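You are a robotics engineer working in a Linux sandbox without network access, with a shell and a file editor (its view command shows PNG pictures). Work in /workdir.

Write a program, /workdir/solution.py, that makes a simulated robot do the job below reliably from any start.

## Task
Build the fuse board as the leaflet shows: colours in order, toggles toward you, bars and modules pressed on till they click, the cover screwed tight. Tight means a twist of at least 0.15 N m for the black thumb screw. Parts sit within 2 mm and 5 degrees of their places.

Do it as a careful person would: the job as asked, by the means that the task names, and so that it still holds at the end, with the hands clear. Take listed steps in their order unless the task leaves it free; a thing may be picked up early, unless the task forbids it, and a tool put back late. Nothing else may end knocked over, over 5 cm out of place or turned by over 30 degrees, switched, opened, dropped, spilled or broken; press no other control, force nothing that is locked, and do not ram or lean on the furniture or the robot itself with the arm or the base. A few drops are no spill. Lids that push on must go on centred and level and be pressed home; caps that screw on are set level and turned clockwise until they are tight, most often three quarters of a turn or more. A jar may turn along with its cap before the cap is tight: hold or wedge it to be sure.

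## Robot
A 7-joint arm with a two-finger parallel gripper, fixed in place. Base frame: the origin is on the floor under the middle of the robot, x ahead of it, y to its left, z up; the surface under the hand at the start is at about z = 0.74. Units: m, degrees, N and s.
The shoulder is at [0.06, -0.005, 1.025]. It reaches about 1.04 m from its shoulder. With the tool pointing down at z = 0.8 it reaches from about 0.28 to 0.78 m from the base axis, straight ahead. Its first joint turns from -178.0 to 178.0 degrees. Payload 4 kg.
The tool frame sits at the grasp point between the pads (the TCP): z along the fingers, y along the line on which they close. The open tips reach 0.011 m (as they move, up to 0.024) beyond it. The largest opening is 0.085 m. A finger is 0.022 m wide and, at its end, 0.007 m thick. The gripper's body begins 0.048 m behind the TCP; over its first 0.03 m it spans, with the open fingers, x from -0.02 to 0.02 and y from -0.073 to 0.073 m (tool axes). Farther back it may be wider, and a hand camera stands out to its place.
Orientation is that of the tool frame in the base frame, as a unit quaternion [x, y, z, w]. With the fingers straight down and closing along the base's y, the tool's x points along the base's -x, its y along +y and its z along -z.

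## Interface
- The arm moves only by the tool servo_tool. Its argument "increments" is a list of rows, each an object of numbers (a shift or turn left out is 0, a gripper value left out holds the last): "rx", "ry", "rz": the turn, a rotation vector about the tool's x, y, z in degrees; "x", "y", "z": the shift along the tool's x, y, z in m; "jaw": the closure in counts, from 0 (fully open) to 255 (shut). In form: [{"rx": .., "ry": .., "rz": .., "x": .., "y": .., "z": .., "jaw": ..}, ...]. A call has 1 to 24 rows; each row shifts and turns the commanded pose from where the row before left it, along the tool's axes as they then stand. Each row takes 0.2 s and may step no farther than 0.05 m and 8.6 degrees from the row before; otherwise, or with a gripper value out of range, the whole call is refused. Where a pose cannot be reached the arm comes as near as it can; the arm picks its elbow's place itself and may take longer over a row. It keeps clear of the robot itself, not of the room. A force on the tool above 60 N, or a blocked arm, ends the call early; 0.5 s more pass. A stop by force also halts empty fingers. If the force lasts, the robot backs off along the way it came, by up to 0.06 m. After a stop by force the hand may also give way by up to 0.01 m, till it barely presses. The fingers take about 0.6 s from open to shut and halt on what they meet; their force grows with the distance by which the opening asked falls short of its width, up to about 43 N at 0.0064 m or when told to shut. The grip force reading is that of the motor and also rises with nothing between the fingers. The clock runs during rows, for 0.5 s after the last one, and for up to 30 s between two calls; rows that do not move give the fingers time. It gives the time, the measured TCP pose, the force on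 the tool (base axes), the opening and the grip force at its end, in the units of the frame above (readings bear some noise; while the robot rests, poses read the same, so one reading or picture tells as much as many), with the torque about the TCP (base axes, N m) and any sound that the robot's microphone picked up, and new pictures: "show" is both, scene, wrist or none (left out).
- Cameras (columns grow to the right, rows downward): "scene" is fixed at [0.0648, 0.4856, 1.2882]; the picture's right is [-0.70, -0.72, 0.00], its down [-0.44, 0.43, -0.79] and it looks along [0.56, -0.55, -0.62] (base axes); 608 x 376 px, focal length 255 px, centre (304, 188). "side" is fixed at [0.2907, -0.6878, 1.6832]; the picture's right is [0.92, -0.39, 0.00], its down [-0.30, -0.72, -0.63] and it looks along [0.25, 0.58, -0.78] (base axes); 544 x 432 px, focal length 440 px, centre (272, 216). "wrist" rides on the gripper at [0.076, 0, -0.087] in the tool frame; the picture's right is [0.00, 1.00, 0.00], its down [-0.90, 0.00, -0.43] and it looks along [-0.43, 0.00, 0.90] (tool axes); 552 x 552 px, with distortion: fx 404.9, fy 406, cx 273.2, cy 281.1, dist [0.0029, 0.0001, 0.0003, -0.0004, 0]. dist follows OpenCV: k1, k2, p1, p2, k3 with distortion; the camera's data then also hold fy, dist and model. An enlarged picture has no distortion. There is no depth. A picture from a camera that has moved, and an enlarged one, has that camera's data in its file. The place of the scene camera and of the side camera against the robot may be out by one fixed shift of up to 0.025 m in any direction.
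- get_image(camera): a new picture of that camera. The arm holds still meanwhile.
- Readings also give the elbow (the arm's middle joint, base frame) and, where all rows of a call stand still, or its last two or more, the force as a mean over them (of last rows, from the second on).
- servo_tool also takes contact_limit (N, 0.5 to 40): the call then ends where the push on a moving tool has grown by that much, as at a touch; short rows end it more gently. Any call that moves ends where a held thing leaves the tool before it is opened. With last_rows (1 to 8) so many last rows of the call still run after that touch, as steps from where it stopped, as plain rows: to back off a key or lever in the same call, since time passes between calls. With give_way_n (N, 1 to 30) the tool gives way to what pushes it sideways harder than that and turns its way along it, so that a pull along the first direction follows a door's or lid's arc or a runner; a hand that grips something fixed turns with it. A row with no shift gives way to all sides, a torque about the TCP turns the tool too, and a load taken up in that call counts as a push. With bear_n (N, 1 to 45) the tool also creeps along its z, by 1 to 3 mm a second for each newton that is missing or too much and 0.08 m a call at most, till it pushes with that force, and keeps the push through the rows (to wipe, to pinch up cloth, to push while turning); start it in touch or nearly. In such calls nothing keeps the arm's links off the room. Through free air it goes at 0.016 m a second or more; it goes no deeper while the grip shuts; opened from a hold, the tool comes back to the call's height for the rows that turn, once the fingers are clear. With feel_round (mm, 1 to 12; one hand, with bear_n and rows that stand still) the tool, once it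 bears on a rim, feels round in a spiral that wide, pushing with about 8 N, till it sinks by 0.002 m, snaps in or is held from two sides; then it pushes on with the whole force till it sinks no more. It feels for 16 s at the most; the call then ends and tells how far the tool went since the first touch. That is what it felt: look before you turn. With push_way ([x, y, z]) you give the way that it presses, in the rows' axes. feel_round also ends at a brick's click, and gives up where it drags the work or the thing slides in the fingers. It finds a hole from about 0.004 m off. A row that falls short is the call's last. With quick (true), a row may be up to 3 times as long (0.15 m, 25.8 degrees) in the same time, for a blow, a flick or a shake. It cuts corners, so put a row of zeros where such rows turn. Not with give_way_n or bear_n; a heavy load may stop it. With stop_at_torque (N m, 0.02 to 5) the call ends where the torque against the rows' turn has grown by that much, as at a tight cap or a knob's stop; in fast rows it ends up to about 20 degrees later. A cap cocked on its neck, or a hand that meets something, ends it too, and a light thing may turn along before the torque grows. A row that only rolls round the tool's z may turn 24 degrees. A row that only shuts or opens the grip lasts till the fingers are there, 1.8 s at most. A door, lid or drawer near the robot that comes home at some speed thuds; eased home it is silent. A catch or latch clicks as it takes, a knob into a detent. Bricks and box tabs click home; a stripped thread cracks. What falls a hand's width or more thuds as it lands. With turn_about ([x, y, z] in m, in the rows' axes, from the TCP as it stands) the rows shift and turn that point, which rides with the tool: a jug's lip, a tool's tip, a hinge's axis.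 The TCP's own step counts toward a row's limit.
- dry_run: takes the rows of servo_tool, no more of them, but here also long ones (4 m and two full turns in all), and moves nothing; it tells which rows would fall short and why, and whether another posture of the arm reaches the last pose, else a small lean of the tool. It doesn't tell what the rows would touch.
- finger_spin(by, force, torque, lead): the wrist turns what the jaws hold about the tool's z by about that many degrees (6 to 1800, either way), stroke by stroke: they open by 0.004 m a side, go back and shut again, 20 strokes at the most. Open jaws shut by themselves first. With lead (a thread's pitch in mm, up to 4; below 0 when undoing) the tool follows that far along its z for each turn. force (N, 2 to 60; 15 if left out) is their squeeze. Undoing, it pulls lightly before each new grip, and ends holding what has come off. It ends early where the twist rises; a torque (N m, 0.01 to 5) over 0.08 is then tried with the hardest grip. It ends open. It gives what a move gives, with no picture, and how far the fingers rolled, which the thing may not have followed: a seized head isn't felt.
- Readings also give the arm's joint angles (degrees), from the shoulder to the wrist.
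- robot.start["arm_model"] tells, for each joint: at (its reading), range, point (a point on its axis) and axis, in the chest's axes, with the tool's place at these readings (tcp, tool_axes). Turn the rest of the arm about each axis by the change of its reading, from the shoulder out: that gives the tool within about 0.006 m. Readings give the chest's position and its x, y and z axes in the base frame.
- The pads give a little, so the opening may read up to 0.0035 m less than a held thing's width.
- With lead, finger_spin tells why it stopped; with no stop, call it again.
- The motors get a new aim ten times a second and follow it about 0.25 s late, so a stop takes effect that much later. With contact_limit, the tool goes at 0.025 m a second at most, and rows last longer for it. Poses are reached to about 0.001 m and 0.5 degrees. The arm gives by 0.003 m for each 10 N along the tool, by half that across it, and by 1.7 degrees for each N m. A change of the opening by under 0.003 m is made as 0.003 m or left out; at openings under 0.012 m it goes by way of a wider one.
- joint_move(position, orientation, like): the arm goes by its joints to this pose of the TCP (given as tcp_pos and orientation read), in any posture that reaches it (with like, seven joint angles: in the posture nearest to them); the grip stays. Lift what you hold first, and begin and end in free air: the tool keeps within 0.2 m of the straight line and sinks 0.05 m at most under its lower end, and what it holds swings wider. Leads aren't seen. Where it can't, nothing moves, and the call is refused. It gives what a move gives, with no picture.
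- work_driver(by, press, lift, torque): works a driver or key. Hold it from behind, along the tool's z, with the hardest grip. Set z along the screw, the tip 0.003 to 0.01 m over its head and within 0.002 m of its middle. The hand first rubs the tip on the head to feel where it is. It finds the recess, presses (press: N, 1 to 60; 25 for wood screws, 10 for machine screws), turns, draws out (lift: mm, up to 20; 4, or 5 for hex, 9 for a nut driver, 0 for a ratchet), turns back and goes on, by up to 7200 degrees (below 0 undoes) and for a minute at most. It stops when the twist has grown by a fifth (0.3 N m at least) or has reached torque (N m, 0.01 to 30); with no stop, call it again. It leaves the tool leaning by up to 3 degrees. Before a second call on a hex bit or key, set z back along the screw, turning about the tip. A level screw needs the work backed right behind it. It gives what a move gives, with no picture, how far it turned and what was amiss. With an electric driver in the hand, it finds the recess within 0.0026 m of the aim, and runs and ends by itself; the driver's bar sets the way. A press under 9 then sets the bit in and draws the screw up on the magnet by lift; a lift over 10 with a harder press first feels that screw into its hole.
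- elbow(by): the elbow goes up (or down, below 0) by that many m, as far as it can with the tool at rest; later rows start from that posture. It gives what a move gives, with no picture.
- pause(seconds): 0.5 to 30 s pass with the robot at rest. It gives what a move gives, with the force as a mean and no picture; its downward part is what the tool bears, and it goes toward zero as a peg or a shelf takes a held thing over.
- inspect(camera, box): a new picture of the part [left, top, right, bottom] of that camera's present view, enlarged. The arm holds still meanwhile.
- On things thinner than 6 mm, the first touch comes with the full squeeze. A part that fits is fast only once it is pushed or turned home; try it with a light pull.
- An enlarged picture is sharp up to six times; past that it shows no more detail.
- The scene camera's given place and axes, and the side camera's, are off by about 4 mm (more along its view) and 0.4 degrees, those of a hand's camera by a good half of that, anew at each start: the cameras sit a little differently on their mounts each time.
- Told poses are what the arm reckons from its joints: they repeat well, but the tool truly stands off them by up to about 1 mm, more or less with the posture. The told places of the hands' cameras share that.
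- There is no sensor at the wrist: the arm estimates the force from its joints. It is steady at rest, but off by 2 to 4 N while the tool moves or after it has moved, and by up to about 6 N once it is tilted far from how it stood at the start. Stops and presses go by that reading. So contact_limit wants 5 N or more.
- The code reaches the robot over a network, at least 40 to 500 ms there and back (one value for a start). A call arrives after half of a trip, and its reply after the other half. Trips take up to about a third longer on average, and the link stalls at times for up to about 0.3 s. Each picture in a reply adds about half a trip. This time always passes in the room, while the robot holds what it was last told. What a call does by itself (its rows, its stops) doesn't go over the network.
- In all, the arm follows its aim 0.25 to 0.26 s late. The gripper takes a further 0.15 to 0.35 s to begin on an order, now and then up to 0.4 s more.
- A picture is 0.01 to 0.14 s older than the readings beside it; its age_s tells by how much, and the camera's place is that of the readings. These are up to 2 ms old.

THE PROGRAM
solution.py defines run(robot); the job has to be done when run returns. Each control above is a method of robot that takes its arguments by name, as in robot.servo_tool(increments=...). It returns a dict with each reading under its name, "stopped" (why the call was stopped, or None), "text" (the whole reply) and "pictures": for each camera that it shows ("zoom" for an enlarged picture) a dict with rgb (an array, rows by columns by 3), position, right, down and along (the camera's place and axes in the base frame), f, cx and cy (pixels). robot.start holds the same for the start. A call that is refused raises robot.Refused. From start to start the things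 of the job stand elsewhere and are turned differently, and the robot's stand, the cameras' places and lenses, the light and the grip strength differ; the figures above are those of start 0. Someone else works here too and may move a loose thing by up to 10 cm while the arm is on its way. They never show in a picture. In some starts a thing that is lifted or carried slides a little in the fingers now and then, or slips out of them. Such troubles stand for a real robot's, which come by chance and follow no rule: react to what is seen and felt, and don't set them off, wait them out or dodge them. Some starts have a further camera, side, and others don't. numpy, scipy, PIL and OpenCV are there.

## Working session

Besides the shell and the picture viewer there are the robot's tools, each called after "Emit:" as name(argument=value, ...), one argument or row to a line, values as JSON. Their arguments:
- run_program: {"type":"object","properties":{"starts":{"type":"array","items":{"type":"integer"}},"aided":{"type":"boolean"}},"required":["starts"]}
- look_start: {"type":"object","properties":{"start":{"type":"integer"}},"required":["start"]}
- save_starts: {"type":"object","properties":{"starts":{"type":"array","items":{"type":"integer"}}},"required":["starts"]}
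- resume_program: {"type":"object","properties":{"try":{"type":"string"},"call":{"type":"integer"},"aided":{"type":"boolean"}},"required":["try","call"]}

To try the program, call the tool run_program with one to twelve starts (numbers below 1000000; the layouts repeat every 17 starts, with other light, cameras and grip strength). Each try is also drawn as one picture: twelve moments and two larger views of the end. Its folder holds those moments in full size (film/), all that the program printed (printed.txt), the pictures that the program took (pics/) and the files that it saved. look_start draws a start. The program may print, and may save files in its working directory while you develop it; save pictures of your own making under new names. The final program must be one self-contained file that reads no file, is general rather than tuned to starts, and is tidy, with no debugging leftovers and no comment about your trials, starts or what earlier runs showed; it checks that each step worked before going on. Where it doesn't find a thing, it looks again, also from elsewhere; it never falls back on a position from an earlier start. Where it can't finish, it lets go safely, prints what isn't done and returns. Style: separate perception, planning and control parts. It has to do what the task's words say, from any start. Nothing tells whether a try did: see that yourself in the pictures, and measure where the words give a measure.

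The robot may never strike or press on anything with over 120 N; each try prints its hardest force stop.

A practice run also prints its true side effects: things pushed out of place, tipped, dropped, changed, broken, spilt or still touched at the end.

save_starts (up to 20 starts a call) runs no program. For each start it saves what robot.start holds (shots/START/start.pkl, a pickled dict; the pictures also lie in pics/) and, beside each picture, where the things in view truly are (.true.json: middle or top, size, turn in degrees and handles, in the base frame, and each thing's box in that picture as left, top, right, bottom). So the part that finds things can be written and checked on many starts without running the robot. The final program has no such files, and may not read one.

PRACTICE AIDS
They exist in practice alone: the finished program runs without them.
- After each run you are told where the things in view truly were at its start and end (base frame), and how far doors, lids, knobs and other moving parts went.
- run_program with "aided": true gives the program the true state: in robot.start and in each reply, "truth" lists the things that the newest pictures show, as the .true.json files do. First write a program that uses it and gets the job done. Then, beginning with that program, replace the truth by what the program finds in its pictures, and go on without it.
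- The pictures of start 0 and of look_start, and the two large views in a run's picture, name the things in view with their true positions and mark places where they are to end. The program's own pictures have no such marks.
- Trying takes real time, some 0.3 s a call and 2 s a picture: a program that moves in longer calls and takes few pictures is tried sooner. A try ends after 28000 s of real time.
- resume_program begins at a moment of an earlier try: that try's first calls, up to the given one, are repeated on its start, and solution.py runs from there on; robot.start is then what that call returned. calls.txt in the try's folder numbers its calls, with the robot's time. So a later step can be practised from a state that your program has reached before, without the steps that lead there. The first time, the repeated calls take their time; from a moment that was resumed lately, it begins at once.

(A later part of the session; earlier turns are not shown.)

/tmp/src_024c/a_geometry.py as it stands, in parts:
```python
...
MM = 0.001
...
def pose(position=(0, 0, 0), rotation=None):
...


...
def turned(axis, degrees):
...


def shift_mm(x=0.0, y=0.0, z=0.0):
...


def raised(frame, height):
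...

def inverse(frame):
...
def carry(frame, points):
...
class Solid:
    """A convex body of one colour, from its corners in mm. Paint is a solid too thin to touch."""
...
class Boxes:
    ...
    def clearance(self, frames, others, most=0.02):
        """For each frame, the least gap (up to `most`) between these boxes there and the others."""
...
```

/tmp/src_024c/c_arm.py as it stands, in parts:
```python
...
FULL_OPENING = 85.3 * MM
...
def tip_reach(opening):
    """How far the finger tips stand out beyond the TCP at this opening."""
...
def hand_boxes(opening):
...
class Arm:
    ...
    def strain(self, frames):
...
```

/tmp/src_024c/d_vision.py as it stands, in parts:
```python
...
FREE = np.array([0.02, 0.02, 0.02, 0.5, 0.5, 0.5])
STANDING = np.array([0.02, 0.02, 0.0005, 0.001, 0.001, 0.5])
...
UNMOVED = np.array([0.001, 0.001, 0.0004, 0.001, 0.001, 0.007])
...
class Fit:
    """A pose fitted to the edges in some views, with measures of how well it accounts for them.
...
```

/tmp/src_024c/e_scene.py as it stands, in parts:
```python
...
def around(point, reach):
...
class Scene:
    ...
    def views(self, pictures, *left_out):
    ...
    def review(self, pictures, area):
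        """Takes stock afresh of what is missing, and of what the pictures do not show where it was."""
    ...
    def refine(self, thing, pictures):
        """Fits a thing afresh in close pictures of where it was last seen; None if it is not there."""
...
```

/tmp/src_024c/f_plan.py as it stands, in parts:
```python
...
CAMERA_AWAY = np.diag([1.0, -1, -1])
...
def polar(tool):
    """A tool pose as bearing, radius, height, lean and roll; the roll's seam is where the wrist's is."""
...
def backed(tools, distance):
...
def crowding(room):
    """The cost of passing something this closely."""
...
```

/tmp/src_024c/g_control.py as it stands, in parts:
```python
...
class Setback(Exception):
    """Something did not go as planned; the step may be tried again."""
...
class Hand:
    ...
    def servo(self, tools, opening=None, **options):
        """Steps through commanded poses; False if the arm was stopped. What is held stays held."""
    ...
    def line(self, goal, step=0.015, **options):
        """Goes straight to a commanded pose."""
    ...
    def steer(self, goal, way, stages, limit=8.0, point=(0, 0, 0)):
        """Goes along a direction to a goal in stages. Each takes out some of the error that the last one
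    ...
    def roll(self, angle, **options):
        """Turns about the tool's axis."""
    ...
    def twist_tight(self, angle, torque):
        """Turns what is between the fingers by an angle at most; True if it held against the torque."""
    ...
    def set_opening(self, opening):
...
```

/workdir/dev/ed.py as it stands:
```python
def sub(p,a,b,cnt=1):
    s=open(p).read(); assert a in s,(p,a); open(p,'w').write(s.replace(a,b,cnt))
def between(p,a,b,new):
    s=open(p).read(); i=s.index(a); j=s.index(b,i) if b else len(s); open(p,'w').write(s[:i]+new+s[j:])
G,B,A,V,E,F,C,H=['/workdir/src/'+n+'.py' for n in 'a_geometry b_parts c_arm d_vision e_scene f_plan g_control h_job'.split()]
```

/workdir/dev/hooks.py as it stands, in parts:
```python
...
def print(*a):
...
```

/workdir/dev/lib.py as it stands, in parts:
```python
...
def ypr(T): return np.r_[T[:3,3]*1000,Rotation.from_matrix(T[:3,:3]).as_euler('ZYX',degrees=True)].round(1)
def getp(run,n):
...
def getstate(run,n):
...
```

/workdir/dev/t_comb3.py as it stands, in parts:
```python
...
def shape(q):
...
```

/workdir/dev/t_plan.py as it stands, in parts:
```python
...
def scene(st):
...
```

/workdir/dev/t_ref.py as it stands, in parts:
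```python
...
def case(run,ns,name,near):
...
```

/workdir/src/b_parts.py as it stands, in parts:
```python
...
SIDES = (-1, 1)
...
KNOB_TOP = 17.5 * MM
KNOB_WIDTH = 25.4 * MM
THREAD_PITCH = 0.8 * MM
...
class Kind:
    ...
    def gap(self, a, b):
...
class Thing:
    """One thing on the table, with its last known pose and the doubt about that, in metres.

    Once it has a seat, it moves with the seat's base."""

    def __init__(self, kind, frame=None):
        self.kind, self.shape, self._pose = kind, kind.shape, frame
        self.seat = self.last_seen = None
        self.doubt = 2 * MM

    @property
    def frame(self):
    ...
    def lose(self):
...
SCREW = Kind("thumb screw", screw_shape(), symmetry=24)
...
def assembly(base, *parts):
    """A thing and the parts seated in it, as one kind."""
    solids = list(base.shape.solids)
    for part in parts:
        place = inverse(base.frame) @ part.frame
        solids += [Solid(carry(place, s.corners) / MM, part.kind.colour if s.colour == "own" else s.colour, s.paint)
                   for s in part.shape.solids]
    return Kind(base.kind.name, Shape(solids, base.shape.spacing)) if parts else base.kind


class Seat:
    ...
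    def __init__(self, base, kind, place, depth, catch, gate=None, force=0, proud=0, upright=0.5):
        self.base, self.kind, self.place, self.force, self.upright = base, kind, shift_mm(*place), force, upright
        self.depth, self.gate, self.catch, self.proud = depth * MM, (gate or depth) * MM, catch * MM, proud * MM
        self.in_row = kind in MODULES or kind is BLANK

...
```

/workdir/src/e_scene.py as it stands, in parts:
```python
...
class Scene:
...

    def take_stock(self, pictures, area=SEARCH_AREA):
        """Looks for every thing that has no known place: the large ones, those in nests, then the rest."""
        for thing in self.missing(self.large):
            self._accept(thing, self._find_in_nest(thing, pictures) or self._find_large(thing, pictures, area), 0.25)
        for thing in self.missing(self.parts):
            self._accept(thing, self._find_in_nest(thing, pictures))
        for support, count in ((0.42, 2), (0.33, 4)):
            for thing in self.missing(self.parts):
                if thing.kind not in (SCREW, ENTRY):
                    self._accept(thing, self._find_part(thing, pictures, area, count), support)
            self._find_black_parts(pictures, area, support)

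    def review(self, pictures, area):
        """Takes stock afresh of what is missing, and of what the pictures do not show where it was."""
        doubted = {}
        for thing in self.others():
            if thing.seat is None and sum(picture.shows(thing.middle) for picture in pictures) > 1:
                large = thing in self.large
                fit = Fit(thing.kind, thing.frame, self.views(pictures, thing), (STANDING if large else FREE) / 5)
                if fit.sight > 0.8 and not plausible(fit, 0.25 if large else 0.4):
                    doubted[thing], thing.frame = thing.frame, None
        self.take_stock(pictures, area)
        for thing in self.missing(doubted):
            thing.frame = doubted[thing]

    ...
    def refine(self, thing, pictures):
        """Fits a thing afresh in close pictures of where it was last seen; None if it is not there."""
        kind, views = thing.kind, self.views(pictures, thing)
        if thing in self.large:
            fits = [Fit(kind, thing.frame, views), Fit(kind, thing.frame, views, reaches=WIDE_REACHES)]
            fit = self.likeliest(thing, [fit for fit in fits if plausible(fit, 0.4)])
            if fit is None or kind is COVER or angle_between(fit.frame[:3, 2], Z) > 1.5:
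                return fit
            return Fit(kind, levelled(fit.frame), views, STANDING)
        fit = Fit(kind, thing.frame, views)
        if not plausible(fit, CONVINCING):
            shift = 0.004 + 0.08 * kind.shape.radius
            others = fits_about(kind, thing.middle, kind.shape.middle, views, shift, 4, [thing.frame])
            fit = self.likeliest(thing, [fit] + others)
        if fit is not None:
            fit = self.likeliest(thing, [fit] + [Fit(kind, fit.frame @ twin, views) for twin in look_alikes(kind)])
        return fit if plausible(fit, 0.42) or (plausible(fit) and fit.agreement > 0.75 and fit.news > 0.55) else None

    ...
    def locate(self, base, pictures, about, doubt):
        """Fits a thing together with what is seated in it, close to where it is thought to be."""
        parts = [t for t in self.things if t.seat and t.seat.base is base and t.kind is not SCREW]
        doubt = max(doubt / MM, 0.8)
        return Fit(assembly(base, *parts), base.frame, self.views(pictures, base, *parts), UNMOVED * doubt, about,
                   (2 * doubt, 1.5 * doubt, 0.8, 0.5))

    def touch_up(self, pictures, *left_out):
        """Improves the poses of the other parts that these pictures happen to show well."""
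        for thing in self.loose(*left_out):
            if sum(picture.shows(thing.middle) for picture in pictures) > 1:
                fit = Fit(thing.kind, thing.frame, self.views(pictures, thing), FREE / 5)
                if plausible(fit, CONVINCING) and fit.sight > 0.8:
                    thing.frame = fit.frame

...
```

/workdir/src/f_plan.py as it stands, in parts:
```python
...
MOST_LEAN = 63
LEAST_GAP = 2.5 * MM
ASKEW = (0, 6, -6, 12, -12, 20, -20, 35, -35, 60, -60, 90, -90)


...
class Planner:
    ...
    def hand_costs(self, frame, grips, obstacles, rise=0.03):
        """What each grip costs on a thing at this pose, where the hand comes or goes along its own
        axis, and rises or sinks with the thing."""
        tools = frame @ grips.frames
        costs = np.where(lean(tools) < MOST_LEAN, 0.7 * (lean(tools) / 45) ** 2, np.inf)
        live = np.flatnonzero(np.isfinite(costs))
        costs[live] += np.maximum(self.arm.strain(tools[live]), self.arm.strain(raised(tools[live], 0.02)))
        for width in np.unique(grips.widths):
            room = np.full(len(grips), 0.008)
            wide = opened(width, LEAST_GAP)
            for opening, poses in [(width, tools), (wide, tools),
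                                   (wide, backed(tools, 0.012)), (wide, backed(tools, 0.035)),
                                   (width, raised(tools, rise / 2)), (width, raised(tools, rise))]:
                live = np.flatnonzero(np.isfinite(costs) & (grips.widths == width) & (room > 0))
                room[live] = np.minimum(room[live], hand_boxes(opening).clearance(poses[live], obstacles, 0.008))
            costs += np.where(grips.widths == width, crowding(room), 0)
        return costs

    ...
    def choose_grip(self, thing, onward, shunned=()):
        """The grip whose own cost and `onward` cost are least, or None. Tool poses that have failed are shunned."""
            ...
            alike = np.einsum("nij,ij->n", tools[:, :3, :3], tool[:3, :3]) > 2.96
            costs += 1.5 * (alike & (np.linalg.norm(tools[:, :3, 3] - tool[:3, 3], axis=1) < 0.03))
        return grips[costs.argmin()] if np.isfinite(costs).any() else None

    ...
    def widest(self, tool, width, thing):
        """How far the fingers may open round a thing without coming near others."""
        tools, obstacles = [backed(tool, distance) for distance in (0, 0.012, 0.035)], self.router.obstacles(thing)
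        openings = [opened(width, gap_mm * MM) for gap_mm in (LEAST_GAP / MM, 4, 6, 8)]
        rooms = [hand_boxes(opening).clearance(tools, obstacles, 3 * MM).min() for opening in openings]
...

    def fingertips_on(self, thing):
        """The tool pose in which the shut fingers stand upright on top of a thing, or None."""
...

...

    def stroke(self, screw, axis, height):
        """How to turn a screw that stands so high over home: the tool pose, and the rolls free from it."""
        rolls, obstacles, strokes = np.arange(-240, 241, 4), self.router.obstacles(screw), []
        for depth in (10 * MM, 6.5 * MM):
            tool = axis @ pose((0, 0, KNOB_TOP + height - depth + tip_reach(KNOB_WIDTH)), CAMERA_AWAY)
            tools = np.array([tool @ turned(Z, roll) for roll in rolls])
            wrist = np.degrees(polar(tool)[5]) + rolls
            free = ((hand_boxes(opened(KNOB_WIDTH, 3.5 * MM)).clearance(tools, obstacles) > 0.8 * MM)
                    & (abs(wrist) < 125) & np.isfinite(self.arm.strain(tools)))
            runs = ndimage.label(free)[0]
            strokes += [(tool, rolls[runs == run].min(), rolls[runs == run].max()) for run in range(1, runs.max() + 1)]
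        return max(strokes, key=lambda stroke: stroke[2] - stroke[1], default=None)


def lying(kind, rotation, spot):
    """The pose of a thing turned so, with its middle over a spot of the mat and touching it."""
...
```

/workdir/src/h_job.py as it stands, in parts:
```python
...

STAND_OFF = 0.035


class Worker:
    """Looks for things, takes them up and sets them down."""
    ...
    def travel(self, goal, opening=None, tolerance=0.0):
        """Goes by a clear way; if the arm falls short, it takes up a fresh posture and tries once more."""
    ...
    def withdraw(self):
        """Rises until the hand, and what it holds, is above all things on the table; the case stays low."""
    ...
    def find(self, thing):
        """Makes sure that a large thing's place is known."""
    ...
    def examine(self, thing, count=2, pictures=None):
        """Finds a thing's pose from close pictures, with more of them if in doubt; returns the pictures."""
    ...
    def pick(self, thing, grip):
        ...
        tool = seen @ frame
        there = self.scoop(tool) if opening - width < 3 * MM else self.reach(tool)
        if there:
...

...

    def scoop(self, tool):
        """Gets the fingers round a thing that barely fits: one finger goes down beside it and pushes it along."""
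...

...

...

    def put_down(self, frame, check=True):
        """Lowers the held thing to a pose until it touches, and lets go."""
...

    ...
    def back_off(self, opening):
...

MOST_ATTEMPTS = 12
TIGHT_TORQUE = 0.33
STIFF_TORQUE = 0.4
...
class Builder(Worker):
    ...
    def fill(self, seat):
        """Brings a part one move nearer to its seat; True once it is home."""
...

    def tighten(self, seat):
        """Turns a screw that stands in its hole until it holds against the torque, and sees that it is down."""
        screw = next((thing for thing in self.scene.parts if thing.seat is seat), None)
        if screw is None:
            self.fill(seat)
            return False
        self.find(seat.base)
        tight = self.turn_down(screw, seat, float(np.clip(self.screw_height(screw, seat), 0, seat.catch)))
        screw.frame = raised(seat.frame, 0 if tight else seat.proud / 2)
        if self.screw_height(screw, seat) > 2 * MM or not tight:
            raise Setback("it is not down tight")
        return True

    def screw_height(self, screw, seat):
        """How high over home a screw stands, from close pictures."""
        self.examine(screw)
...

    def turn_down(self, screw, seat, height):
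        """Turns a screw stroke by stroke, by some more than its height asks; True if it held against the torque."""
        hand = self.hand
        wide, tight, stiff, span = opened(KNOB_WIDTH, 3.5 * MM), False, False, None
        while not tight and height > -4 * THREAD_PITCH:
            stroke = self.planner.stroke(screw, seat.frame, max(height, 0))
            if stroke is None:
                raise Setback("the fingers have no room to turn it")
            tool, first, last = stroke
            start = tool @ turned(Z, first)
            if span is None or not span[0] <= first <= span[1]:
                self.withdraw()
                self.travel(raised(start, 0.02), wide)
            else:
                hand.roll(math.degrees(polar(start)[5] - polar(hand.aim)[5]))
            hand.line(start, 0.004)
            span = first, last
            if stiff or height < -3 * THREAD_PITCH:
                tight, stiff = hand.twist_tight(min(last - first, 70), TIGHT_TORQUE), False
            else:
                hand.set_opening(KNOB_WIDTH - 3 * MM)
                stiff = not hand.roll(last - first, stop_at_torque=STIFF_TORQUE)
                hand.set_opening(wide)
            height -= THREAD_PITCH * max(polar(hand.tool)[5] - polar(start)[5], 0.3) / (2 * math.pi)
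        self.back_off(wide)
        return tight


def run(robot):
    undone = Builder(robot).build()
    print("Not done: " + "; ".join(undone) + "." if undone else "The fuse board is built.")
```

```bash
cd /workdir; python - <<'E'
exec(open('/workdir/dev/ed.py').read())
between(F,'    def stroke(self','def lying','''    def stroke(self, screw, axis, height):
        """How to turn a screw that stands so high over home: the tool pose and the rolls free from it, or None.

        The hand may dip as it rolls, so it keeps well above what it passes over."""
        rolls, obstacles = np.arange(-240, 241, 4), self.router.obstacles(screw)
        tool = axis @ pose((0, 0, KNOB_TOP + height - 10 * MM + tip_reach(KNOB_WIDTH)), CAMERA_AWAY)
        tools, wrist = np.array([tool @ turned(Z, roll) for roll in rolls]), np.degrees(polar(tool)[5]) + rolls
        room = np.minimum(*(hand_boxes(KNOB_CLEAR).clearance(raised(tools, -dip), obstacles) for dip in (0, 2 * MM)))
        runs, count = ndimage.label((room > 1.2 * MM) & (abs(wrist) < 125) & np.isfinite(self.arm.strain(tools)))
        longest = max((rolls[runs == run + 1] for run in range(count)), key=len, default=None)
        return None if longest is None else (tool, longest[0], longest[-1])


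''')
sub(F,'''ASKEW = (''','''KNOB_CLEAR = KNOB_WIDTH + 7 * MM
ASKEW = (''')
sub(B,'''        place = inverse(base.frame) @ part.frame
        solids += [Solid(carry(place, s.corners) / MM, part.kind.colour if s.colour == "own" else s.colour, s.paint)
                   for s in part.shape.solids]''','''        solids += [Solid(carry(part.place, s.corners) / MM, part.kind.colour if s.colour == "own" else s.colour,
                         s.paint) for s in part.shape.solids]''')
s=open(B).read().replace('self._pose','self.place').replace('''    Once it has a seat, it moves with the seat's base."""''','''    Once it has a seat, it moves with the seat's base, and its `place` is its pose on that."""'''); open(B,'w').write(s)
sub(E,'''    def take_stock(self''','''    def whole(self, thing, pictures):
        """A thing and what is seated in it as one kind, and the views in which to fit that."""
        parts = [t for t in self.things if t.seat and t.seat.base is thing and t.kind is not SCREW]
        return assembly(thing, *parts), self.views(pictures, thing, *parts)

    def take_stock(self''')
sub(E,'''                large = thing in self.large
                fit = Fit(thing.kind, thing.frame, self.views(pictures, thing), (STANDING if large else FREE) / 5)
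''','''                large, (kind, views) = thing in self.large, self.whole(thing, pictures)
                fit = Fit(kind, thing.frame, views, (STANDING if large else FREE) / 5)
''')
sub(E,'''        kind, views = thing.kind, self.views(pictures, thing)
        if thing in self.large:''','''        kind, views = self.whole(thing, pictures)
        if thing in self.large:''')
between(E,'''        parts = [t for t in self.things if t.seat and t.seat.base is base and''','    def touch_up','''        (kind, views), doubt = self.whole(base, pictures), max(doubt / MM, 0.8)
        return Fit(kind, base.frame, views, UNMOVED * doubt, about, (2 * doubt, 1.5 * doubt, 0.8, 0.5))

''')
sub(E,'''        kind, views = thing.kind, self.views(pictures, thing)
        yaws =''','''        kind, views = self.whole(thing, pictures)
        yaws =''')
between(H,'    def tighten(self','    def screw_height','''    def tighten(self, seat):
        """Turns a screw that stands in its hole until it holds against the torque, and sees that it is down."""
        screw = next((thing for thing in self.scene.parts if thing.seat is seat), None)
        if self.hand.hold is None:
            self.examine(self.find(seat.base), 3)
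        if screw is None:
            self.fill(seat)
            return False
        tight = self.turn_down(screw, seat, float(np.clip(self.screw_height(screw, seat), 0, seat.catch)))
        screw.frame = raised(seat.frame, 0 if tight else seat.proud / 2)
        if self.screw_height(screw, seat) > 2 * MM or not tight:
            raise Setback("it is not down tight")
        return True

''')
between(H,'    def turn_down(self','def run(','''    def turn_down(self, screw, seat, height):
        """Turns a screw stroke by stroke, by some more than its height asks; True if it held against the torque."""
        hand = self.hand
        tight, stiff, span = False, False, None
        while not tight and height > -4 * THREAD_PITCH:
            stroke = self.planner.stroke(screw, seat.frame, max(height, 0))
            if stroke is None:
                raise Setback("the fingers have no room to turn it")
            tool, first, last = stroke
            start = tool @ turned(Z, first)
            if span is None or not span[0] <= first <= span[1]:
                self.withdraw()
                self.travel(raised(start, 0.02), KNOB_CLEAR)
                hand.line(raised(start, 4 * MM), 0.004, contact_limit=12)
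            else:
                hand.roll(math.degrees(polar(start)[5] - polar(hand.aim)[5]))
            if gap(hand.tool, hand.aim)[0] > 4 * MM or hand.stopped or not hand.line(start, 0.004):
                raise Setback("something is in the fingers' way")
            span = first, last
            if stiff or height < -3 * THREAD_PITCH:
                tight, stiff = hand.twist_tight(min(last - first, 70), TIGHT_TORQUE), False
            else:
                stiff = self.roll_knob(last - first)
            height -= THREAD_PITCH * max(polar(hand.tool)[5] - polar(start)[5], 0.3) / (2 * math.pi)
        self.back_off(KNOB_CLEAR)
        return tight

    def roll_knob(self, angle):
        """Takes hold of the knob between the fingers, turns it and lets go; True if it grew stiff."""
        hand = self.hand
        hand.set_opening(KNOB_WIDTH - 3 * MM)
        held = hand.opening > KNOB_WIDTH - 2 * MM
        stiff = held and not hand.roll(angle, stop_at_torque=STIFF_TORQUE)
        hand.set_opening(KNOB_CLEAR)
        if not held:
            raise Setback("the fingers did not get hold of it")
        return stiff


''')
E
grep -n "_pose" src/*.py; grep -n -e '^ review' -e '^!!' -e 'refine case' runs/024_start86/log.txt | tail -24 | cut -c1-220;  grep -n -e '^ review' -e '^!!' -e 'refine case' runs/024_start91/log.txt | tail -14 | cut -c1-220
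```

```text
src/e_scene.py:115:def standing_poses(kind, area, step, yaws, height=TABLE_Z):
src/e_scene.py:305:        frames = standing_poses(kind, area, 0.04, yaws)
731:!! #636 Could not fit the comb yet: it has been moved.
745:!! #649 Could not fit the comb yet: it slid in the fingers.
1184:!! #1069 Could not tighten the thumb screw yet: it is not where it was.
1189: review [1072, 1074, 1076] [('thumb screw', array([505.7,  27.8, 837.4,  67. ,  26.9,  69.2]))]
1210:!! #1098 Could not tighten the thumb screw yet: it is caught on something.
1219:!! #1109 Could not tighten the thumb screw yet: it is not where it was.
1223: review [1111, 1113, 1115] [('thumb screw', array([510.2,  26.2, 837.8, 134.8,   0.3,  -0. ]))]
1238:!! #1130 Could not tighten the thumb screw yet: it is caught on something.
1249:!! #1143 Could not tighten the thumb screw yet: it is not where it was.
1253: review [1145, 1147, 1149] [('thumb screw', array([496. ,  32.6, 838.1,  21.6,  31.2,  41.7]))]
1264:!! #1162 Could not tighten the thumb screw yet: it is not where it was.
1268: review [1164, 1166, 1168] [('thumb screw', array([ 508.4,   19.4,  854.2, -178.4,  -20.8,  124.1]))]
1279:!! #1181 Could not tighten the thumb screw yet: it is not where it was.
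1283: review [1183, 1185, 1187] [('thumb screw', array([499. ,  20.7, 843.4, -43.1,  -2.6, -64.8]))]
1293:!! #1199 Could not tighten the thumb screw yet: it is not where it was.
1298: review [1201, 1203, 1206] [('thumb screw', array([504.9,  23.6, 837.7, -74.3, -19.3, -10. ]))]
1308:!! #1218 Could not tighten the thumb screw yet: it is not where it was.
1313: review [1220, 1222, 1225] [('thumb screw', array([ 497.5,   27.4,  842.9, -129.5,  -44.9,  -36.8]))]
1323:!! #1237 Could not tighten the thumb screw yet: it is not where it was.
1328: review [1239, 1241, 1244] [('thumb screw', array([498.5,  23.1, 842.8, -11. ,  48.8, -33.7]))]
1337:!! #1255 Could not tighten the thumb screw yet: it is not where it was.
1342: review [1257, 1260, 1262] [('thumb screw', array([ 510.9,   22.7,  839. , -174.6,   25.7,   28.3]))]
1352:!! #1274 Could not tighten the thumb screw yet: it is not where it was.
1353:!! #1274 Not done: tighten the thumb screw; tighten the thumb screw.
629: review [585, 588, 590] [('cable entry', array([681.5, -43.2, 739.6,   0.3,  -0.3,  -0.3]))]
785:!! #735 Could not fit the teal leakage module yet: it slid in the fingers.
933:!! #858 Could not fit the orange breaker yet: it slid in the fingers.
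974:!! #892 Could not fit the purple breaker yet: it slid in the fingers.
1498:!! #1376 Could not tighten the thumb screw yet: it does not stand in its hole.
1503: review [1378, 1381, 1383] [('thumb screw', array([495.7,  53.3, 830.7, -91.9,   1.1,  -0.6]))]
1521:!! #1399 Could not tighten the thumb screw yet: it is caught on something.
1538:!! #1414 Could not tighten the thumb screw yet: it is caught on something.
1559:!! #1434 Could not tighten the thumb screw yet: it is caught on something.
1576:!! #1449 Could not tighten the thumb screw yet: it is caught on something.
1593:!! #1464 Could not tighten the thumb screw yet: it is caught on something.
1611:!! #1480 Could not tighten the thumb screw yet: it is caught on something.
1629:!! #1496 Could not tighten the thumb screw yet: it is caught on something.
1750:!! #1619 The fuse board is built.
```

```bash
cd /workdir; cat > dev/t_asm.py <<'E'
exec(open('/workdir/dev/lib.py').read())
for run,st,ns in (('024_start86',830,(1072,1074,1076)),('024_start91',1169,(1378,1381,1383))):
    s,sc,seats,pl=getstate(run,st); ps=[getp(run,n)[0] for n in ns]; print(ypr(sc.case.frame))
    t=time.time(); f=sc.refine(sc.case,ps); print(' refine',f and (ypr(f.frame),f.support,f.agreement),time.time()-t)
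    sc.case.lose(); t=time.time(); sc.review(ps,around(sc.case.last_seen,0.14)); print(' review',sc.case.frame is not None and ypr(sc.case.frame),sc.case.doubt,time.time()-t)
    f=sc.refine(sc.case,ps); print(' refine',f and (ypr(f.frame),f.support,f.agreement))
E
python dev/t_asm.py
```

```text
[ 519.1 -119.7  739.7  -89.7   -0.    -0. ]
 refine None 5.56262731552124
 review [528.3 -99.9 740.2 -94.7  -0.    0. ] 0.002 17.941447734832764
 refine (array([528.3, -99.9, 740.1, -94.6,  -0. ,   0. ]), 0.6061597039059596, 0.7778301778829323)
[499.1 -70.6 739.4 -89.9   0.    0. ]
 refine None 5.869577169418335
 review [511.1 -71.  739.8 -93.5  -0.   -0. ] 0.002 16.610884189605713
 refine (array([511.1, -71. , 739.8, -93.5,  -0. ,  -0. ]), 0.565313476172846, 0.7839572110915567)
```

```bash
cd /workdir; awk '/^== .*green bar/{p=1} /^== .*cable/{p=0} p' runs/024_start91/log.txt | cut -c1-165 | grep -v -e ' q\[' | head -70
```

```text
== 3 fit the green bar call 139 t 273.3 cpu 37 pics 41
 refine green bar [142, 144] [ 548.  -479.2  760.4  -73.4   -2.8    6.9] -> [ 546.3 -478.8  758.4  -72.9   -1.8    5.4] sight2.0 agr0.78 new0.71 sup0.68 mk0.91
 pick green bar [  0.    0.   29.9   0.    0.  180. ] w14 c0.5 lean6
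 last_look 146 [0.1 0.3 0.1] sight1.00 agr0.70 sup0.68
   #147 289s se2 cont=12 [ 540.1 -478.7  814.9] e1.2/0.5  F [-0.4 -0.7  2. ] w29.6   
   #148 290s se4 cont=8.0 [ 542.4 -477.9  800.4] e0.8/0.7  F [ 0.2 -0.2  3. ] w29.6   
   #149 292s se4 cont=8.0 [ 542.7 -478.5  788.6] e1.0/0.8  F [-0.3 -1.   1.9] w29.6   
   #151 295s se7 cont=20 [ 543.2 -478.9  818.9] e0.8/0.7  F [-0.8  0.4 -3.5] w13.9   
 hold 152 [-0.2 -0.1 -1.4 -0.3  0.2  0.1] sup0.67 agr0.61
!! #153 Could not fit the green bar yet: it slipped out of the fingers.
 review [155, 157, 159] [('green bar', array([ 591.1, -446. ,  761.1,   91.3,    0.1, -114.9])), ('cable entry', array([ 611. , -481. ,  763.2,  -89.7,   -0.2, -107.
 refine green bar [161, 164] [ 591.1 -446.   761.1   91.3    0.1 -114.9] -> [ 590.6 -445.7  762.2   91.3    0.1 -115.8] sight2.0 agr0.79 new0.62 sup0.80 mk0.97
 pick green bar [  0.  -11.2   7.1  90.   75.    0. ] w84 c1.8 lean11
 last_look 166 [-0.3  0.4  0.1] sight1.00 agr0.74 sup0.81
   #168 331s se4 cont=8.0 [ 575.7 -453.   788.4] e0.7/0.4  F [-1.5 -0.6  2.8] w85.3   
   #169 333s se4 cont=8.0 [ 577.1 -450.9  776.5] e1.1/0.2  F [-0.6  0.6  1.3] w85.3   
   #170 335s se8 cont=10 [ 578.5 -440.2  769.8] e1.0/0.3  F [ 1.1 -1.1  0.2] w85.3   
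   #172 338s se7 cont=20 [ 578.1 -440.   799.7] e1.3/0.3  F [-0.6 -2.3 -2.2] w84.0   
 hold 173 [ 0.1  0.1 -1.2  0.   0.3 -0.6] sup0.79 agr0.75
 put_down [680.  -32.4 747.  180.    0.  -90. ] lean15
 hold 176 [ 0.  -0.   0.  -0.1 -0.1 -0.1] sup0.77 agr0.73
   #177 348s se7 cont=10 [679.2 -39.1 761.8] e1.1/0.4  F [-1.2 -0.7 -0.8] w84.0   
   #178 350s se14 cont=6 [679.4 -39.  759.6] e8.5/0.4  F [-2.4 -1.5  1.6] w84.0  TOUCH 
 refine green bar [183, 185] [ 679.5  -31.4  748.4 -179.7    0.1  -89.8] -> [ 678.4  -31.8  747.3 -179.7    0.2  -90.2] sight2.0 agr0.83 new0.80 sup0.76 mk0.98
 pick green bar [  0.  -10.4  15.5 -90.   30.  180. ] w84 c2.1 lean60
 last_look 187 [-0.8  0.4  0.1] sight1.00 agr0.69 sup0.78
   #189 371s se4 cont=8.0 [680.6 -65.  769.3] e9.5/6.7  F [-0.3  0.5  2.3] w85.3   
   #190 372s se4 cont=8.0 [680.6 -65.3 769.2] e19.0/8.4  F [-1.4 -0.2  2.5] w85.3   {'out of reach, approached as far as the arm can': 'row 1 (row 1: joint 4 at its 
   #191 374s se8 cont=10 [670.5 -57.8 766.4] e17.6/8.4  F [0.5 0.9 0.8] w85.3   
!! #194 Could not fit the green bar yet: the fingers did not get hold of it.
 refine green bar [196, 198] [ 678.4  -31.8  747.3 -179.7    0.2  -90.2] -> [ 678.7  -31.7  747.4 -179.7    0.2  -90.2] sight2.0 agr0.82 new0.79 sup0.76 mk0.97
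 pick green bar [  0.  -10.4  15.5 -90.   30.  180. ] w84 c2.1 lean60
 last_look 200 [-1.1  0.4  0.1] sight1.00 agr0.70 sup0.77
   #202 397s se4 cont=8.0 [680.8 -64.7 769.2] e9.2/6.7  F [0.  1.1 1.6] w85.3   
   #203 397s se4 cont=8.0 [680.9 -64.7 769.4] e18.6/8.2  F [0.  1.1 1.7] w85.3   {'out of reach, approached as far as the arm can': 'row 1 (row 1: joint 4 at its end
   #204 400s se8 cont=10 [670.9 -58.4 765.4] e17.4/8.3  F [ 0.  -1.   1.7] w85.3   
!! #207 Could not fit the green bar yet: the fingers did not get hold of it.
 refine green bar [209, 211] [ 678.7  -31.7  747.4 -179.7    0.2  -90.2] -> [ 678.8  -31.8  747.6 -179.7    0.2  -90.2] sight2.0 agr0.82 new0.79 sup0.76 mk0.98
 pick green bar [  0.  -10.4  15.5 -90.   30.  180. ] w84 c2.1 lean60
 last_look 213 [-1.1  0.2  0. ] sight1.00 agr0.69 sup0.78
   #215 421s se4 cont=8.0 [680.1 -69.  771.6] e12.2/7.0  F [-1.4  1.1  1.9] w85.3   {'out of reach, approached as far as the arm can': 'row 3 (row 3: joint 4 at its 
   #216 423s se5 cont=8.0 [681.5 -57.4 764.6] e13.5/8.0  F [0.7 0.8 3.4] w85.3   {'out of reach, approached as far as the arm can': 'row 5 (row 5: joint 4 at its end
   #217 426s se8 cont=10 [671.1 -50.  761.8] e12.5/7.9  F [-1.2  1.   2.7] w85.3   
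!! #220 Could not fit the green bar yet: the fingers did not get hold of it.
 refine green bar [222, 224] [ 678.8  -31.8  747.6 -179.7    0.2  -90.2] -> [ 674.6  -30.6  747.6 -179.9    0.3  -90.2] sight2.0 agr0.82 new0.79 sup0.76 mk0.98
 pick green bar [  0.  -10.4  15.5 -90.   30.  180. ] w84 c2.1 lean60
 last_look 226 [-0.9  0.1  0. ] sight1.00 agr0.70 sup0.78
   #228 449s se4 cont=8.0 [677.8 -61.4 768.6] e7.2/5.4  F [-0.3  0.1  1. ] w85.3   
   #229 450s se3 cont=8.0 [677.8 -61.4 768.7] e13.7/6.6  F [-0.3  0.   1.1] w85.3   {'out of reach, approached as far as the arm can': 'row 1 (row 1: joint 4 at its 
   #230 452s se8 cont=10 [667.3 -54.  764.7] e12.2/6.4  F [-0.3 -1.   3.2] w85.3   
!! #233 Could not fit the green bar yet: the fingers did not get hold of it.
 refine green bar [235, 237] [ 674.6  -30.6  747.6 -179.9    0.3  -90.2] -> [ 674.7  -30.5  747.6 -179.9    0.3  -90.2] sight2.0 agr0.82 new0.79 sup0.76 mk0.98
 pick green bar [  0.  -22.1  11.6 180.    0.   90. ] w23 c1.1 lean0
 last_look 239 [0.1 0.  0. ] sight1.00 agr0.73 sup0.74
   #240 470s se2 cont=12 [675.1 -42.4 796.1] e0.7/0.4  F [ 0.3 -1.1  1.2] w38.8   
   #241 471s se4 cont=8.0 [674.7 -42.  782.5] e0.4/0.5  F [-1.7  0.3  1. ] w38.8   
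   #242 472s se4 cont=8.0 [674.5 -41.9 769.6] e0.2/0.2  F [-0.4 -1.3  0.8] w38.8   
   #244 475s se6 cont=20 [674.2 -42.1 800. ] e0.4/0.3  F [-0.4 -1.2 -0.9] w22.1   
 hold 245 [ 0.   0.5 -1.1 -0.1  0.2 -0.2] sup0.74 agr0.70
 put_down [680.    7.6 747.  180.    0.  -90. ] lean0
 hold 247 [ 0.2  0.  -0.2 -0.1 -0.  -0. ] sup0.74 agr0.71
   #248 479s se7 cont=10 [680.4  -3.8 771.4] e0.8/0.2  F [-1.   0.3  1.1] w22.1   
   #249 482s se14 cont=6 [680.9  -3.7 769.4] e8.9/0.5  F [-1.9 -0.4  2. ] w22.1  TOUCH 
 refine green bar [254, 256] [ 681.4    7.4  748.8 -179.9    0.4  -90.2] -> [ 680.5    7.   747.9 -179.9    0.4  -90.1] sight2.0 agr0.85 new0.83 sup0.72 mk0.99
 pick green bar [  0.  -10.4  15.5 -90.   30.  180. ] w84 c2.1 lean60
 last_look 258 [-1.3 -0.3 -0.1] sight1.00 agr0.69 sup0.79
   #260 501s se4 cont=8.0 [685.5 -24.9 768. ] e3.7/2.8  F [ 0.7 -1.7  2.5] w84.7   
   #261 502s se3 cont=8.0 [684.9 -14.9 762.8] e3.1/2.6  F [-0.3 -0.5  2.7] w84.7   
   #262 504s se8 cont=10 [674.5  -8.8 758.2] e2.7/2.5  F [ 1.6 -1.6  3. ] w84.7   
   #264 508s se6 cont=20 [674.4  -8.6 788.6] e2.9/2.3  F [ 0.2  0.  -1.2] w84.0   
```

```bash
cd /workdir; awk '/^== .*green bar/{p=1} /^== .*cable/{p=0} p' runs/024_start95/log.txt | cut -c1-185 | head -48
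```

```text
== 3 fit the green bar call 112 t 240.1 cpu 37 pics 36
   #113 247s se24  [ 387.7 -545.2  867.7] e2.9/0.4  F [-0.1 -1.  -0.1] w84.8 q[-66  54  -1  56 -14  72 -74]  
   #114 249s se6  [ 367.5 -561.5  848.3] e3.2/0.3  F [ 1.3 -0.5 -0.2] w84.8 q[-69  56  -1  56 -15  70 -73]  
   #115 250s se1  [ 368.2 -562.   852.3] e1.0/0.2  F [-0.8 -1.2 -0.9] w84.8 q[-69  56  -2  55 -14  70 -74]  
   #117 255s se22  [ 413.5 -522.4  842.5] e1.0/0.3  F [ 2.1  0.2 -0.6] w84.8 q[-44  58  -1  57  29  73 -18]  
 refine green bar [116, 118] [ 389.1 -553.9  747.6  -54.4    0.1   90.2] -> [ 389.6 -553.8  746.7  -54.4    0.    90.1] sight2.0 agr0.81 new0.77 sup0.74 mk0.95
 pick green bar [  0.   12.   12.3  90.   30.  180. ] w84 c2.2 lean60
   #119 262s se24  [ 359.8 -574.8  782.6] e1.7/0.2  F [-2.5 -2.3 -0.1] w84.8 q[-85  93 -50  10   1 103 105]  
   #120 264s se3  [ 356.  -574.7  779.1] e4.9/2.3  F [-1.8 -1.7  0.5] w84.8 q[-84  97 -52   1  -1 109 111]  
   #121 265s se1  [ 356.  -574.6  778.9] e5.0/2.3  F [-1.8 -1.8  0.5] w84.8 q[-84  97 -52   1  -1 109 111]  {'out of reach, approached as far as the arm can': 'row 1 (row 1: joint 4 at 
 stretch
   #122 268s se10  [ 356.  -573.7  871.6] e1.0/0.0  F [-3.7 -0.8 -0.2] w84.8 q[-88  87 -53  14  -2 106 105]  
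   #123 270s se8  [ 311.3 -488.4  999.4] e1.0/0.1  F [-2.3 -3.3 -1.5] w84.8 q[-106   66  -57   54   -7   92  100]  
   #124 274s jo0  [ 250.3 -373.6 1060.3] e0.8/0.4  F [ 0.4 -0.9 -0.8] w84.8 q[-63  15   1  86   0  79  92]  
   #125 279s se24  [ 353.5 -572.6  803.3] e27.8/0.3  F [-3.1 -1.5  0.5] w84.8 q[-84  95 -12   1 -42 112 112]  {'out of reach, approached as far as the arm can': 'row 22 (row 22: joint 4
!! #125 Could not fit the green bar yet: the arm fell short.
   #126 282s se9  [ 352.8 -573.4  871. ] e1.1/0.2  F [-2.  -3.1 -1. ] w84.8 q[-85  87 -14   8 -41 112 110]  
   #127 285s se14  [ 398.2 -555.   850.4] e0.6/0.2  F [ 0.7 -0.8  0.2] w84.8 q[-46  60  18  47  -2  77  90]  
   #129 290s se22  [ 329.5 -569.9  835.4] e1.1/0.2  F [-1.7 -1.   0.5] w84.8 q[-72  60  15  56 -43  78  35]  
 refine green bar [128, 130] [ 389.6 -553.8  746.7  -54.4    0.    90.1] -> [ 389.4 -553.3  747.6  -54.4    0.    90.5] sight2.0 agr0.78 new0.74 sup0.75 mk0.92
 pick green bar [  0.   12.   12.3  90.   30.  180. ] w84 c2.2 lean60
   #131 297s se21  [ 353.1 -574.4  778.1] e4.4/2.8  F [-2.1 -2.1  0.2] w84.8 q[-84  96  -1   2 -52 110 111]  
   #132 298s se1  [ 353.1 -574.4  778.2] e4.4/2.8  F [-2.2 -2.1  0.2] w84.8 q[-84  96  -1   2 -52 110 111]  {'out of reach, approached as far as the arm can': 'row 1 (row 1: joint 4 at 
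 stretch
   #133 300s se10  [ 352.8 -575.   873.2] e0.9/0.0  F [-2.5 -2.3 -1.7] w84.8 q[-84  84  -2  14 -51 110 110]  
   #134 303s se8  [ 310.5 -490.1 1000.6] e0.8/0.2  F [-3.  -2.4 -0.3] w84.8 q[-88  55  -1  54 -48 104 122]  
   #135 306s jo0  [ 250.4 -374.5 1060.4] e0.5/0.4  F [-0.2 -1.6 -1.9] w84.8 q[-62  15   2  86  -1  79  93]  
   #136 311s se24  [ 352.6 -572.2  804.7] e28.6/0.2  F [-2.6 -3.3  1.3] w84.8 q[-84  95 -11   1 -44 112 111]  {'out of reach, approached as far as the arm can': 'row 22 (row 22: joint 4
!! #136 Could not fit the green bar yet: the arm fell short.
   #137 314s se9  [ 351.9 -573.   871.9] e1.3/0.2  F [-3.2 -2.4 -0.1] w84.8 q[-85  86 -13  10 -42 111 110]  
   #138 317s se14  [ 398.  -555.2  852.3] e1.2/0.2  F [-0.2  0.2  0. ] w84.8 q[-45  60  19  48  -2  76  90]  
   #140 323s se22  [ 329.1 -569.2  837.5] e0.6/0.2  F [-0.9 -1.8 -0.9] w84.8 q[-72  60  16  57 -43  79  35]  
 refine green bar [139, 141] [ 389.4 -553.3  747.6  -54.4    0.    90.5] -> [ 389.3 -553.3  747.8  -54.4    0.    90.4] sight2.0 agr0.77 new0.71 sup0.75 mk0.91
 pick green bar [  0.   12.   12.3  90.   30.  180. ] w84 c2.2 lean60
   #142 329s se21  [ 353.8 -574.6  779.4] e4.5/2.5  F [-2.6 -1.  -0.6] w84.8 q[-84  96  -1   2 -53 110 111]  
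   #143 330s se1  [ 353.5 -574.7  779.3] e4.4/2.5  F [-1.7 -2.  -0.2] w84.8 q[-84  96  -1   1 -53 110 111]  {'out of reach, approached as far as the arm can': 'row 1 (row 1: joint 4 at 
 stretch
   #144 333s se10  [ 353.2 -574.8  872.6] e0.4/0.1  F [-3.9 -2.  -0.5] w84.8 q[-84  84  -1  13 -52 110 110]  
   #145 335s se8  [ 309.8 -489.2  999.7] e0.8/0.0  F [-1.9 -3.8 -1.5] w84.8 q[-88  55   0  55 -49 105 123]  
   #146 338s jo0  [ 250.6 -374.3 1059.9] e0.1/0.2  F [ 0.9 -0.6 -2.2] w84.8 q[-62  15   2  86  -1  79  92]  
   #147 344s se24  [ 352.4 -572.7  803.8] e27.5/0.3  F [-2.5 -2.5  0.5] w84.8 q[-85  94 -11   3 -43 111 112]  {'out of reach, approached as far as the arm can': 'row 22 (row 22: joint 4
!! #147 Could not fit the green bar yet: the arm fell short.
   #148 346s se9  [ 351.8 -573.   871.3] e0.7/0.1  F [-4.1 -2.3 -0.8] w84.8 q[-85  86 -13  11 -42 111 111]  
   #149 350s se14  [ 397.9 -553.9  851.6] e0.7/0.2  F [ 0.6  0.2 -1.6] w84.8 q[-45  60  19  48  -2  77  90]  
   #151 355s se22  [ 329.1 -569.1  837.5] e0.5/0.2  F [-1.6 -0.3 -0.6] w84.8 q[-72  60  16  56 -43  79  34]  
 refine green bar [150, 152] [ 389.3 -553.3  747.8  -54.4    0.    90.4] -> [ 389.2 -553.3  747.5  -54.4    0.    90.4] sight2.0 agr0.78 new0.73 sup0.75 mk0.91
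 pick green bar [  0.   12.   12.3  90.   30.  180. ] w84 c2.2 lean60
   #153 361s se21  [ 352.8 -573.9  778.1] e4.9/2.8  F [-2.7 -2.7  0. ] w84.8 q[-84  96   0   2 -53 110 111]  
```

```bash
cd /workdir; python - <<'E'
exec(open('/workdir/dev/ed.py').read())
sub(F,'''        costs[live] += np.maximum(self.arm.strain(tools[live]), self.arm.strain(raised(tools[live], 0.02)))
''','''        poses = tools[live], raised(tools[live], 0.02), backed(tools[live], STAND_OFF)
        costs[live] += np.max([self.arm.strain(each) for each in poses], axis=0)
''')
sub(F,'(wide, backed(tools, 0.035))','(wide, backed(tools, STAND_OFF))')
sub(F,'''        tools, obstacles = [backed(tool, distance) for distance in (0, 0.012, 0.035)], self.router.obstacles(thing)
''','''        tools, obstacles = [backed(tool, distance) for distance in (0, 0.012, STAND_OFF)], self.router.obstacles(thing)
''')
sub(F,'LEAST_GAP = 2.5 * MM\n','LEAST_GAP = 2.5 * MM\nSTAND_OFF = 0.035\n')
sub(H,'STAND_OFF = 0.035\n\n\n','') if False else None
for p in (C,H):
    s=open(p).read()
    if 'STAND_OFF = 0.035' in s: open(p,'w').write(s.replace('STAND_OFF = 0.035\n\n\n',''))
sub(F,'costs += 1.5 * (alike','costs += 2 * (alike')
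sub(F,'''    def fingertips_on(''','''    def scoop(self, tool, thing):
        """The tool poses in which one open finger goes down beside a thing that barely fits, and pushes it along."""
        steps = [(3, 10), (1, 10), (-1, 10), (-2.5, 10), (-3, 8), (-3.5, 6), (-4, 4), (-4.5, 2), (-5, 0)]
        ways, costs = [], []
        for side in SIDES:
            tip = pose((0, side * FULL_OPENING / 2, tip_reach(FULL_OPENING)))
            ways.append([tool @ shift_mm(y=side * aside) @ tip @ turned(X, side * cant) @ inverse(tip)
                         for aside, cant in steps])
            room = hand_boxes(FULL_OPENING).clearance(ways[-1], self.router.obstacles(thing)).min()
            costs.append(min(self.arm.strain(backed(ways[-1][0], 0.025))[0], 20) + min(crowding(room), 3))
        return ways[np.argmin(costs)]

    def fingertips_on(''')
sub(H,'there = self.scoop(tool) if','there = self.scoop(tool, thing) if')
between(H,'    def scoop(self','    def put_down','''    def scoop(self, tool, thing):
        """Gets the fingers round a thing that barely fits; False if something kept them from it."""
        hand = self.hand
        beside, *onward = self.planner.scoop(tool, thing)
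        hand.line(backed(beside, 0.025), 0.005)
        if not hand.steer(beside, beside[:3, 2], 2) and gap(hand.tool, beside)[0] > 2.5 * MM:
            return False
        hand.servo([hand.aim @ inverse(beside) @ step for step in onward], contact_limit=10)
        return gap(hand.tool, tool)[1] < 3.5

''')
sub(H,'MOST_ATTEMPTS = 12','MOST_ATTEMPTS = 20')
E
grep -n "STAND_OFF =" src/*; sed -n 1,12p src/h_job.py; python dev/ins.py 024 cable | cut -c1-200 | grep -v '/024' | awk '{n=gsub(/T\(/,"T("); if (n>1) print}' | head -50;  python dev/ins.py 024 cable | grep -c cable
```

```text
src/f_plan.py:260:STAND_OFF = 0.035


# ======================================================================================
# Control: going, looking and handling
# ======================================================================================

class Worker:
    """Looks for things, takes them up and sets them down."""

    def __init__(self, robot):
        self.hand, self.arm, self.scene = Hand(robot), Arm(robot.start), Scene()
        self.camera, self.router = Camera(self.hand), Router(self.arm, self.scene)
   cable en #348/0 L(-0.5,0.2).54 T(-0.1,0.4,2.5) T(-0.1,0.3,2.5)
   cable en #358/0 L(-0.2,0.2).55 T(-0.8,0.5,2.5) T(-0.7,0.3,2.5) F(-0,1.3,2.6) T(-0.1,1.3,2.6)
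   cable en #370/0 L(0.2,0.1).55 T(-0.1,0.3,2.5) T(-0.1,0.3,2.5) F(-0.9,1.1,2.3) T(-0.9,1.3,2.3) T(-240.2,-219.9,-25.9)
   cable en #224/3 L(-0.5,-0).61 T(-2.1,0.3,2.7) T(-2.1,0.4,2.7)
   cable en #234/3 L(-0.3,0.2).59 T(-2.1,0.6,2.3) T(-2.1,0.6,2.3) F(-3.1,0.4,2.5) T(-3.1,0.4,2.5)
   cable en #246/3 L(-0.2,0.1).59 T(-1.9,0.2,2.3) T(-1.8,0.3,2.4) F(-3,0.8,2.1) T(-3,0.8,2.1) T(-2.2,138.1,-25.8)
46
```

```bash
cd /workdir; sed -i 's/^class Worker:/\nclass Worker:/' src/h_job.py; for r in 023 024; do python dev/ins.py $r cable; done | grep cable | sed -E 's/.*#[0-9]+\/([0-9]+) [^T]*T\(([^)]*)\).*/\1 \2/' | tr '\n' ';'; echo; for a in "91 338 395" "94 214 272"; do set -- $a; awk -v a=$2 -v b=$3 '/^ *#/{n=substr($1,2)+0} n>=a&&n<=b' runs/024_start$1/log.txt | grep -e '^ [a-z]' -e '^!!' | cut -c1-170; done
```

```text
1 -0.1,0.9,0.7;1 -0.2,0.3,0.5;1 -0.2,0.6,-0.2;1 0.5,0.9,0.2;1 -1,0.1,1.1;   cable en #277/0 L(0.1,0.5).72;1 -0.5,1,-0.3;1 -1,0.2,2.3;0 -1.4,0.3,1.4;0 -0.3,-0.2,0.1;2 0.2,-0.2,0.9;1 -0.5,-0,-0;1 -0.2,0,0.3;0 -0.1,-0,0.6;0 -0.5,-0,0.7;16 0.2,0.1,-0.1;1 -0.6,0.4,0.2;1 -1.6,-0.1,0;1 -0.9,-0.1,1.5;0 -1.4,-0.1,1.9;0 0,-0.4,1.9;0 0.1,-0.2,1.9;1 0.2,0.2,0.8;0 -0.2,0.1,0.4;0 -0.2,-0,0.1;0 0.2,1.1,0.6;0 -0,0.2,1.2;1 0.2,-0.2,0.3;1 0,-0.4,1.3;0 -0.6,0.7,1.7;2 -0.5,0.2,0.6;15 -0.2,0.4,0.6;0 -0.2,0.2,0.9;2 -0.4,0.2,0.9;14 0,0.8,1.4;1 -0.4,1.3,0.7;0 -0.2,0.8,0.5;1 -0.1,-0.2,1.4;15 0.6,-0.3,0.3;0 0.8,-0.4,-0.4;0 1.3,-0.3,-0.5;0 0.3,0.7,0.9;0 0.1,0.3,1.3;0 -0.3,0.4,1.5;2 0.5,0.9,1.6;0 0,-0.1,0.3;1 -0.3,0,-0.3;   cable en #225/1 L(-0.4,-0.4).37;0 0.1,-0.6,0;0 0.1,0.5,1.7;0 -0.1,0.4,2.5;0 -0.8,0.5,2.5;0 -0.1,0.3,2.5;1 -0.6,1,1.4;0 -0.3,0.7,1.6;0 0.2,0.1,1.8;1 -0,-0.2,0.4;2 -1,-0.3,0.8;1 0.7,-1.8,1.6;15 0.3,-1.3,-0.6;1 0.1,-0.4,0.9;0 -0.5,0.3,1.6;0 -0.6,-0,1.7;1 0.1,-0.1,1.4;1 -0.6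,0.4,0.7;3 -2.1,0.3,2.7;3 -2.1,0.6,2.3;3 -1.9,0.2,2.3;1 -0,0.1,0.4;1 -0.7,-0,1.1;0 -0.4,0.3,0.9;1 -0.2,-0.2,0.7;0 -0.5,0.6,0.9;0 -0,-0.2,1.1;0 -1,0.5,1.5;1 -0.4,-0.2,0.7;15 -0.7,-0.4,0.5;1 -0.4,-0.3,-0.4;0 -0.3,-0.4,-0.1;1 -0.1,0.7,0.9;0 -0.2,0.6,0.7;1 1,0.1,0.6;0 -0,0.6,1;0 -0.4,-0.3,1.5;0 -0.5,0.4,0.8;0 -0.7,0.3,1.3;1 -0.9,0.5,0.5;
 last_look 339 [0.4 0.2 0. ] sight0.99 agr0.76 sup0.80
 hold 345 [-0.1 -0.  -1.4 -0.1  0.  -0. ] sup0.82 agr0.73
 hold 348 [-0.   0.1  0.  -0.  -0.  -0.1] sup0.72 agr0.74
 adjust [-0.5  0.2  0.4  0.1] gain0.68 err0.5
 line_up lean0 sight0.19 agr0.34 sup0.54 case [499.3 -71.2 -89.9] doubt0.4
 hold 358 [-0.   0.   0.1  0.  -0.  -0. ] sup0.73 agr0.73
 adjust [-0.2  0.2  0.4 -0. ] gain0.68 err0.5
 line_up lean0 sight0.19 agr0.35 sup0.55 case [499.2 -71.3 -89.9] doubt0.4
 hold 370 [-0.   0.   0.1  0.2 -0.   0.1] sup0.72 agr0.73
 adjust [0.2 0.1 0.3 0. ] gain0.68 err0.5
 line_up lean0 sight0.19 agr0.36 sup0.55 case [499.1 -71.2 -89.9] doubt0.4
 put_down [360. 200. 740. -80.   0.   0.] lean0
 refine case [390, 392, 394] [499.1 -71.2 739.2 -89.9   0.    0. ] -> [500.  -71.  739.4 -89.9   0.    0. ] sight2.7 agr0.83 new0.77 sup0.70 mk1.00
!! #394 Could not fit the cable entry yet: it does not go in.
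 last_look 215 [ 0.8 -0.6 -0.1] sight1.00 agr0.74 sup0.63
 hold 221 [ 0.4 -0.9 -1.9 -2.2 -2.   0.3] sup0.70 agr0.70
 hold 224 [-0.2 -0.   0.3 -0.3  0.  -0.3] sup0.69 agr0.73
 adjust [-0.5 -0.   0.4  0.1] gain0.68 err0.5
 line_up lean3 sight0.18 agr0.32 sup0.61 case [419.6 -31.3 -90.2] doubt0.4
 hold 234 [-0.2  0.   0.3  0.2 -0.  -0.1] sup0.70 agr0.73
 adjust [-0.3  0.2  0.4 -0. ] gain0.68 err0.5
 line_up lean3 sight0.18 agr0.33 sup0.59 case [419.4 -31.5 -90.2] doubt0.4
 hold 246 [-0.2  0.2  0.2  0.6 -0.  -0.2] sup0.72 agr0.73
 adjust [-0.2  0.1  0.4 -0. ] gain0.68 err0.5
 line_up lean3 sight0.18 agr0.31 sup0.59 case [419.4 -31.6 -90.2] doubt0.4
 put_down [640.  -0. 740.   0.   0.   0.] lean3
 refine case [265, 267, 270] [419.4 -31.6 739.5 -90.2  -0.    0. ] -> [420.9 -29.9 739.8 -90.2  -0.    0. ] sight2.6 agr0.83 new0.78 sup0.66 mk1.00
!! #270 Could not fit the cable entry yet: it does not go in.
```

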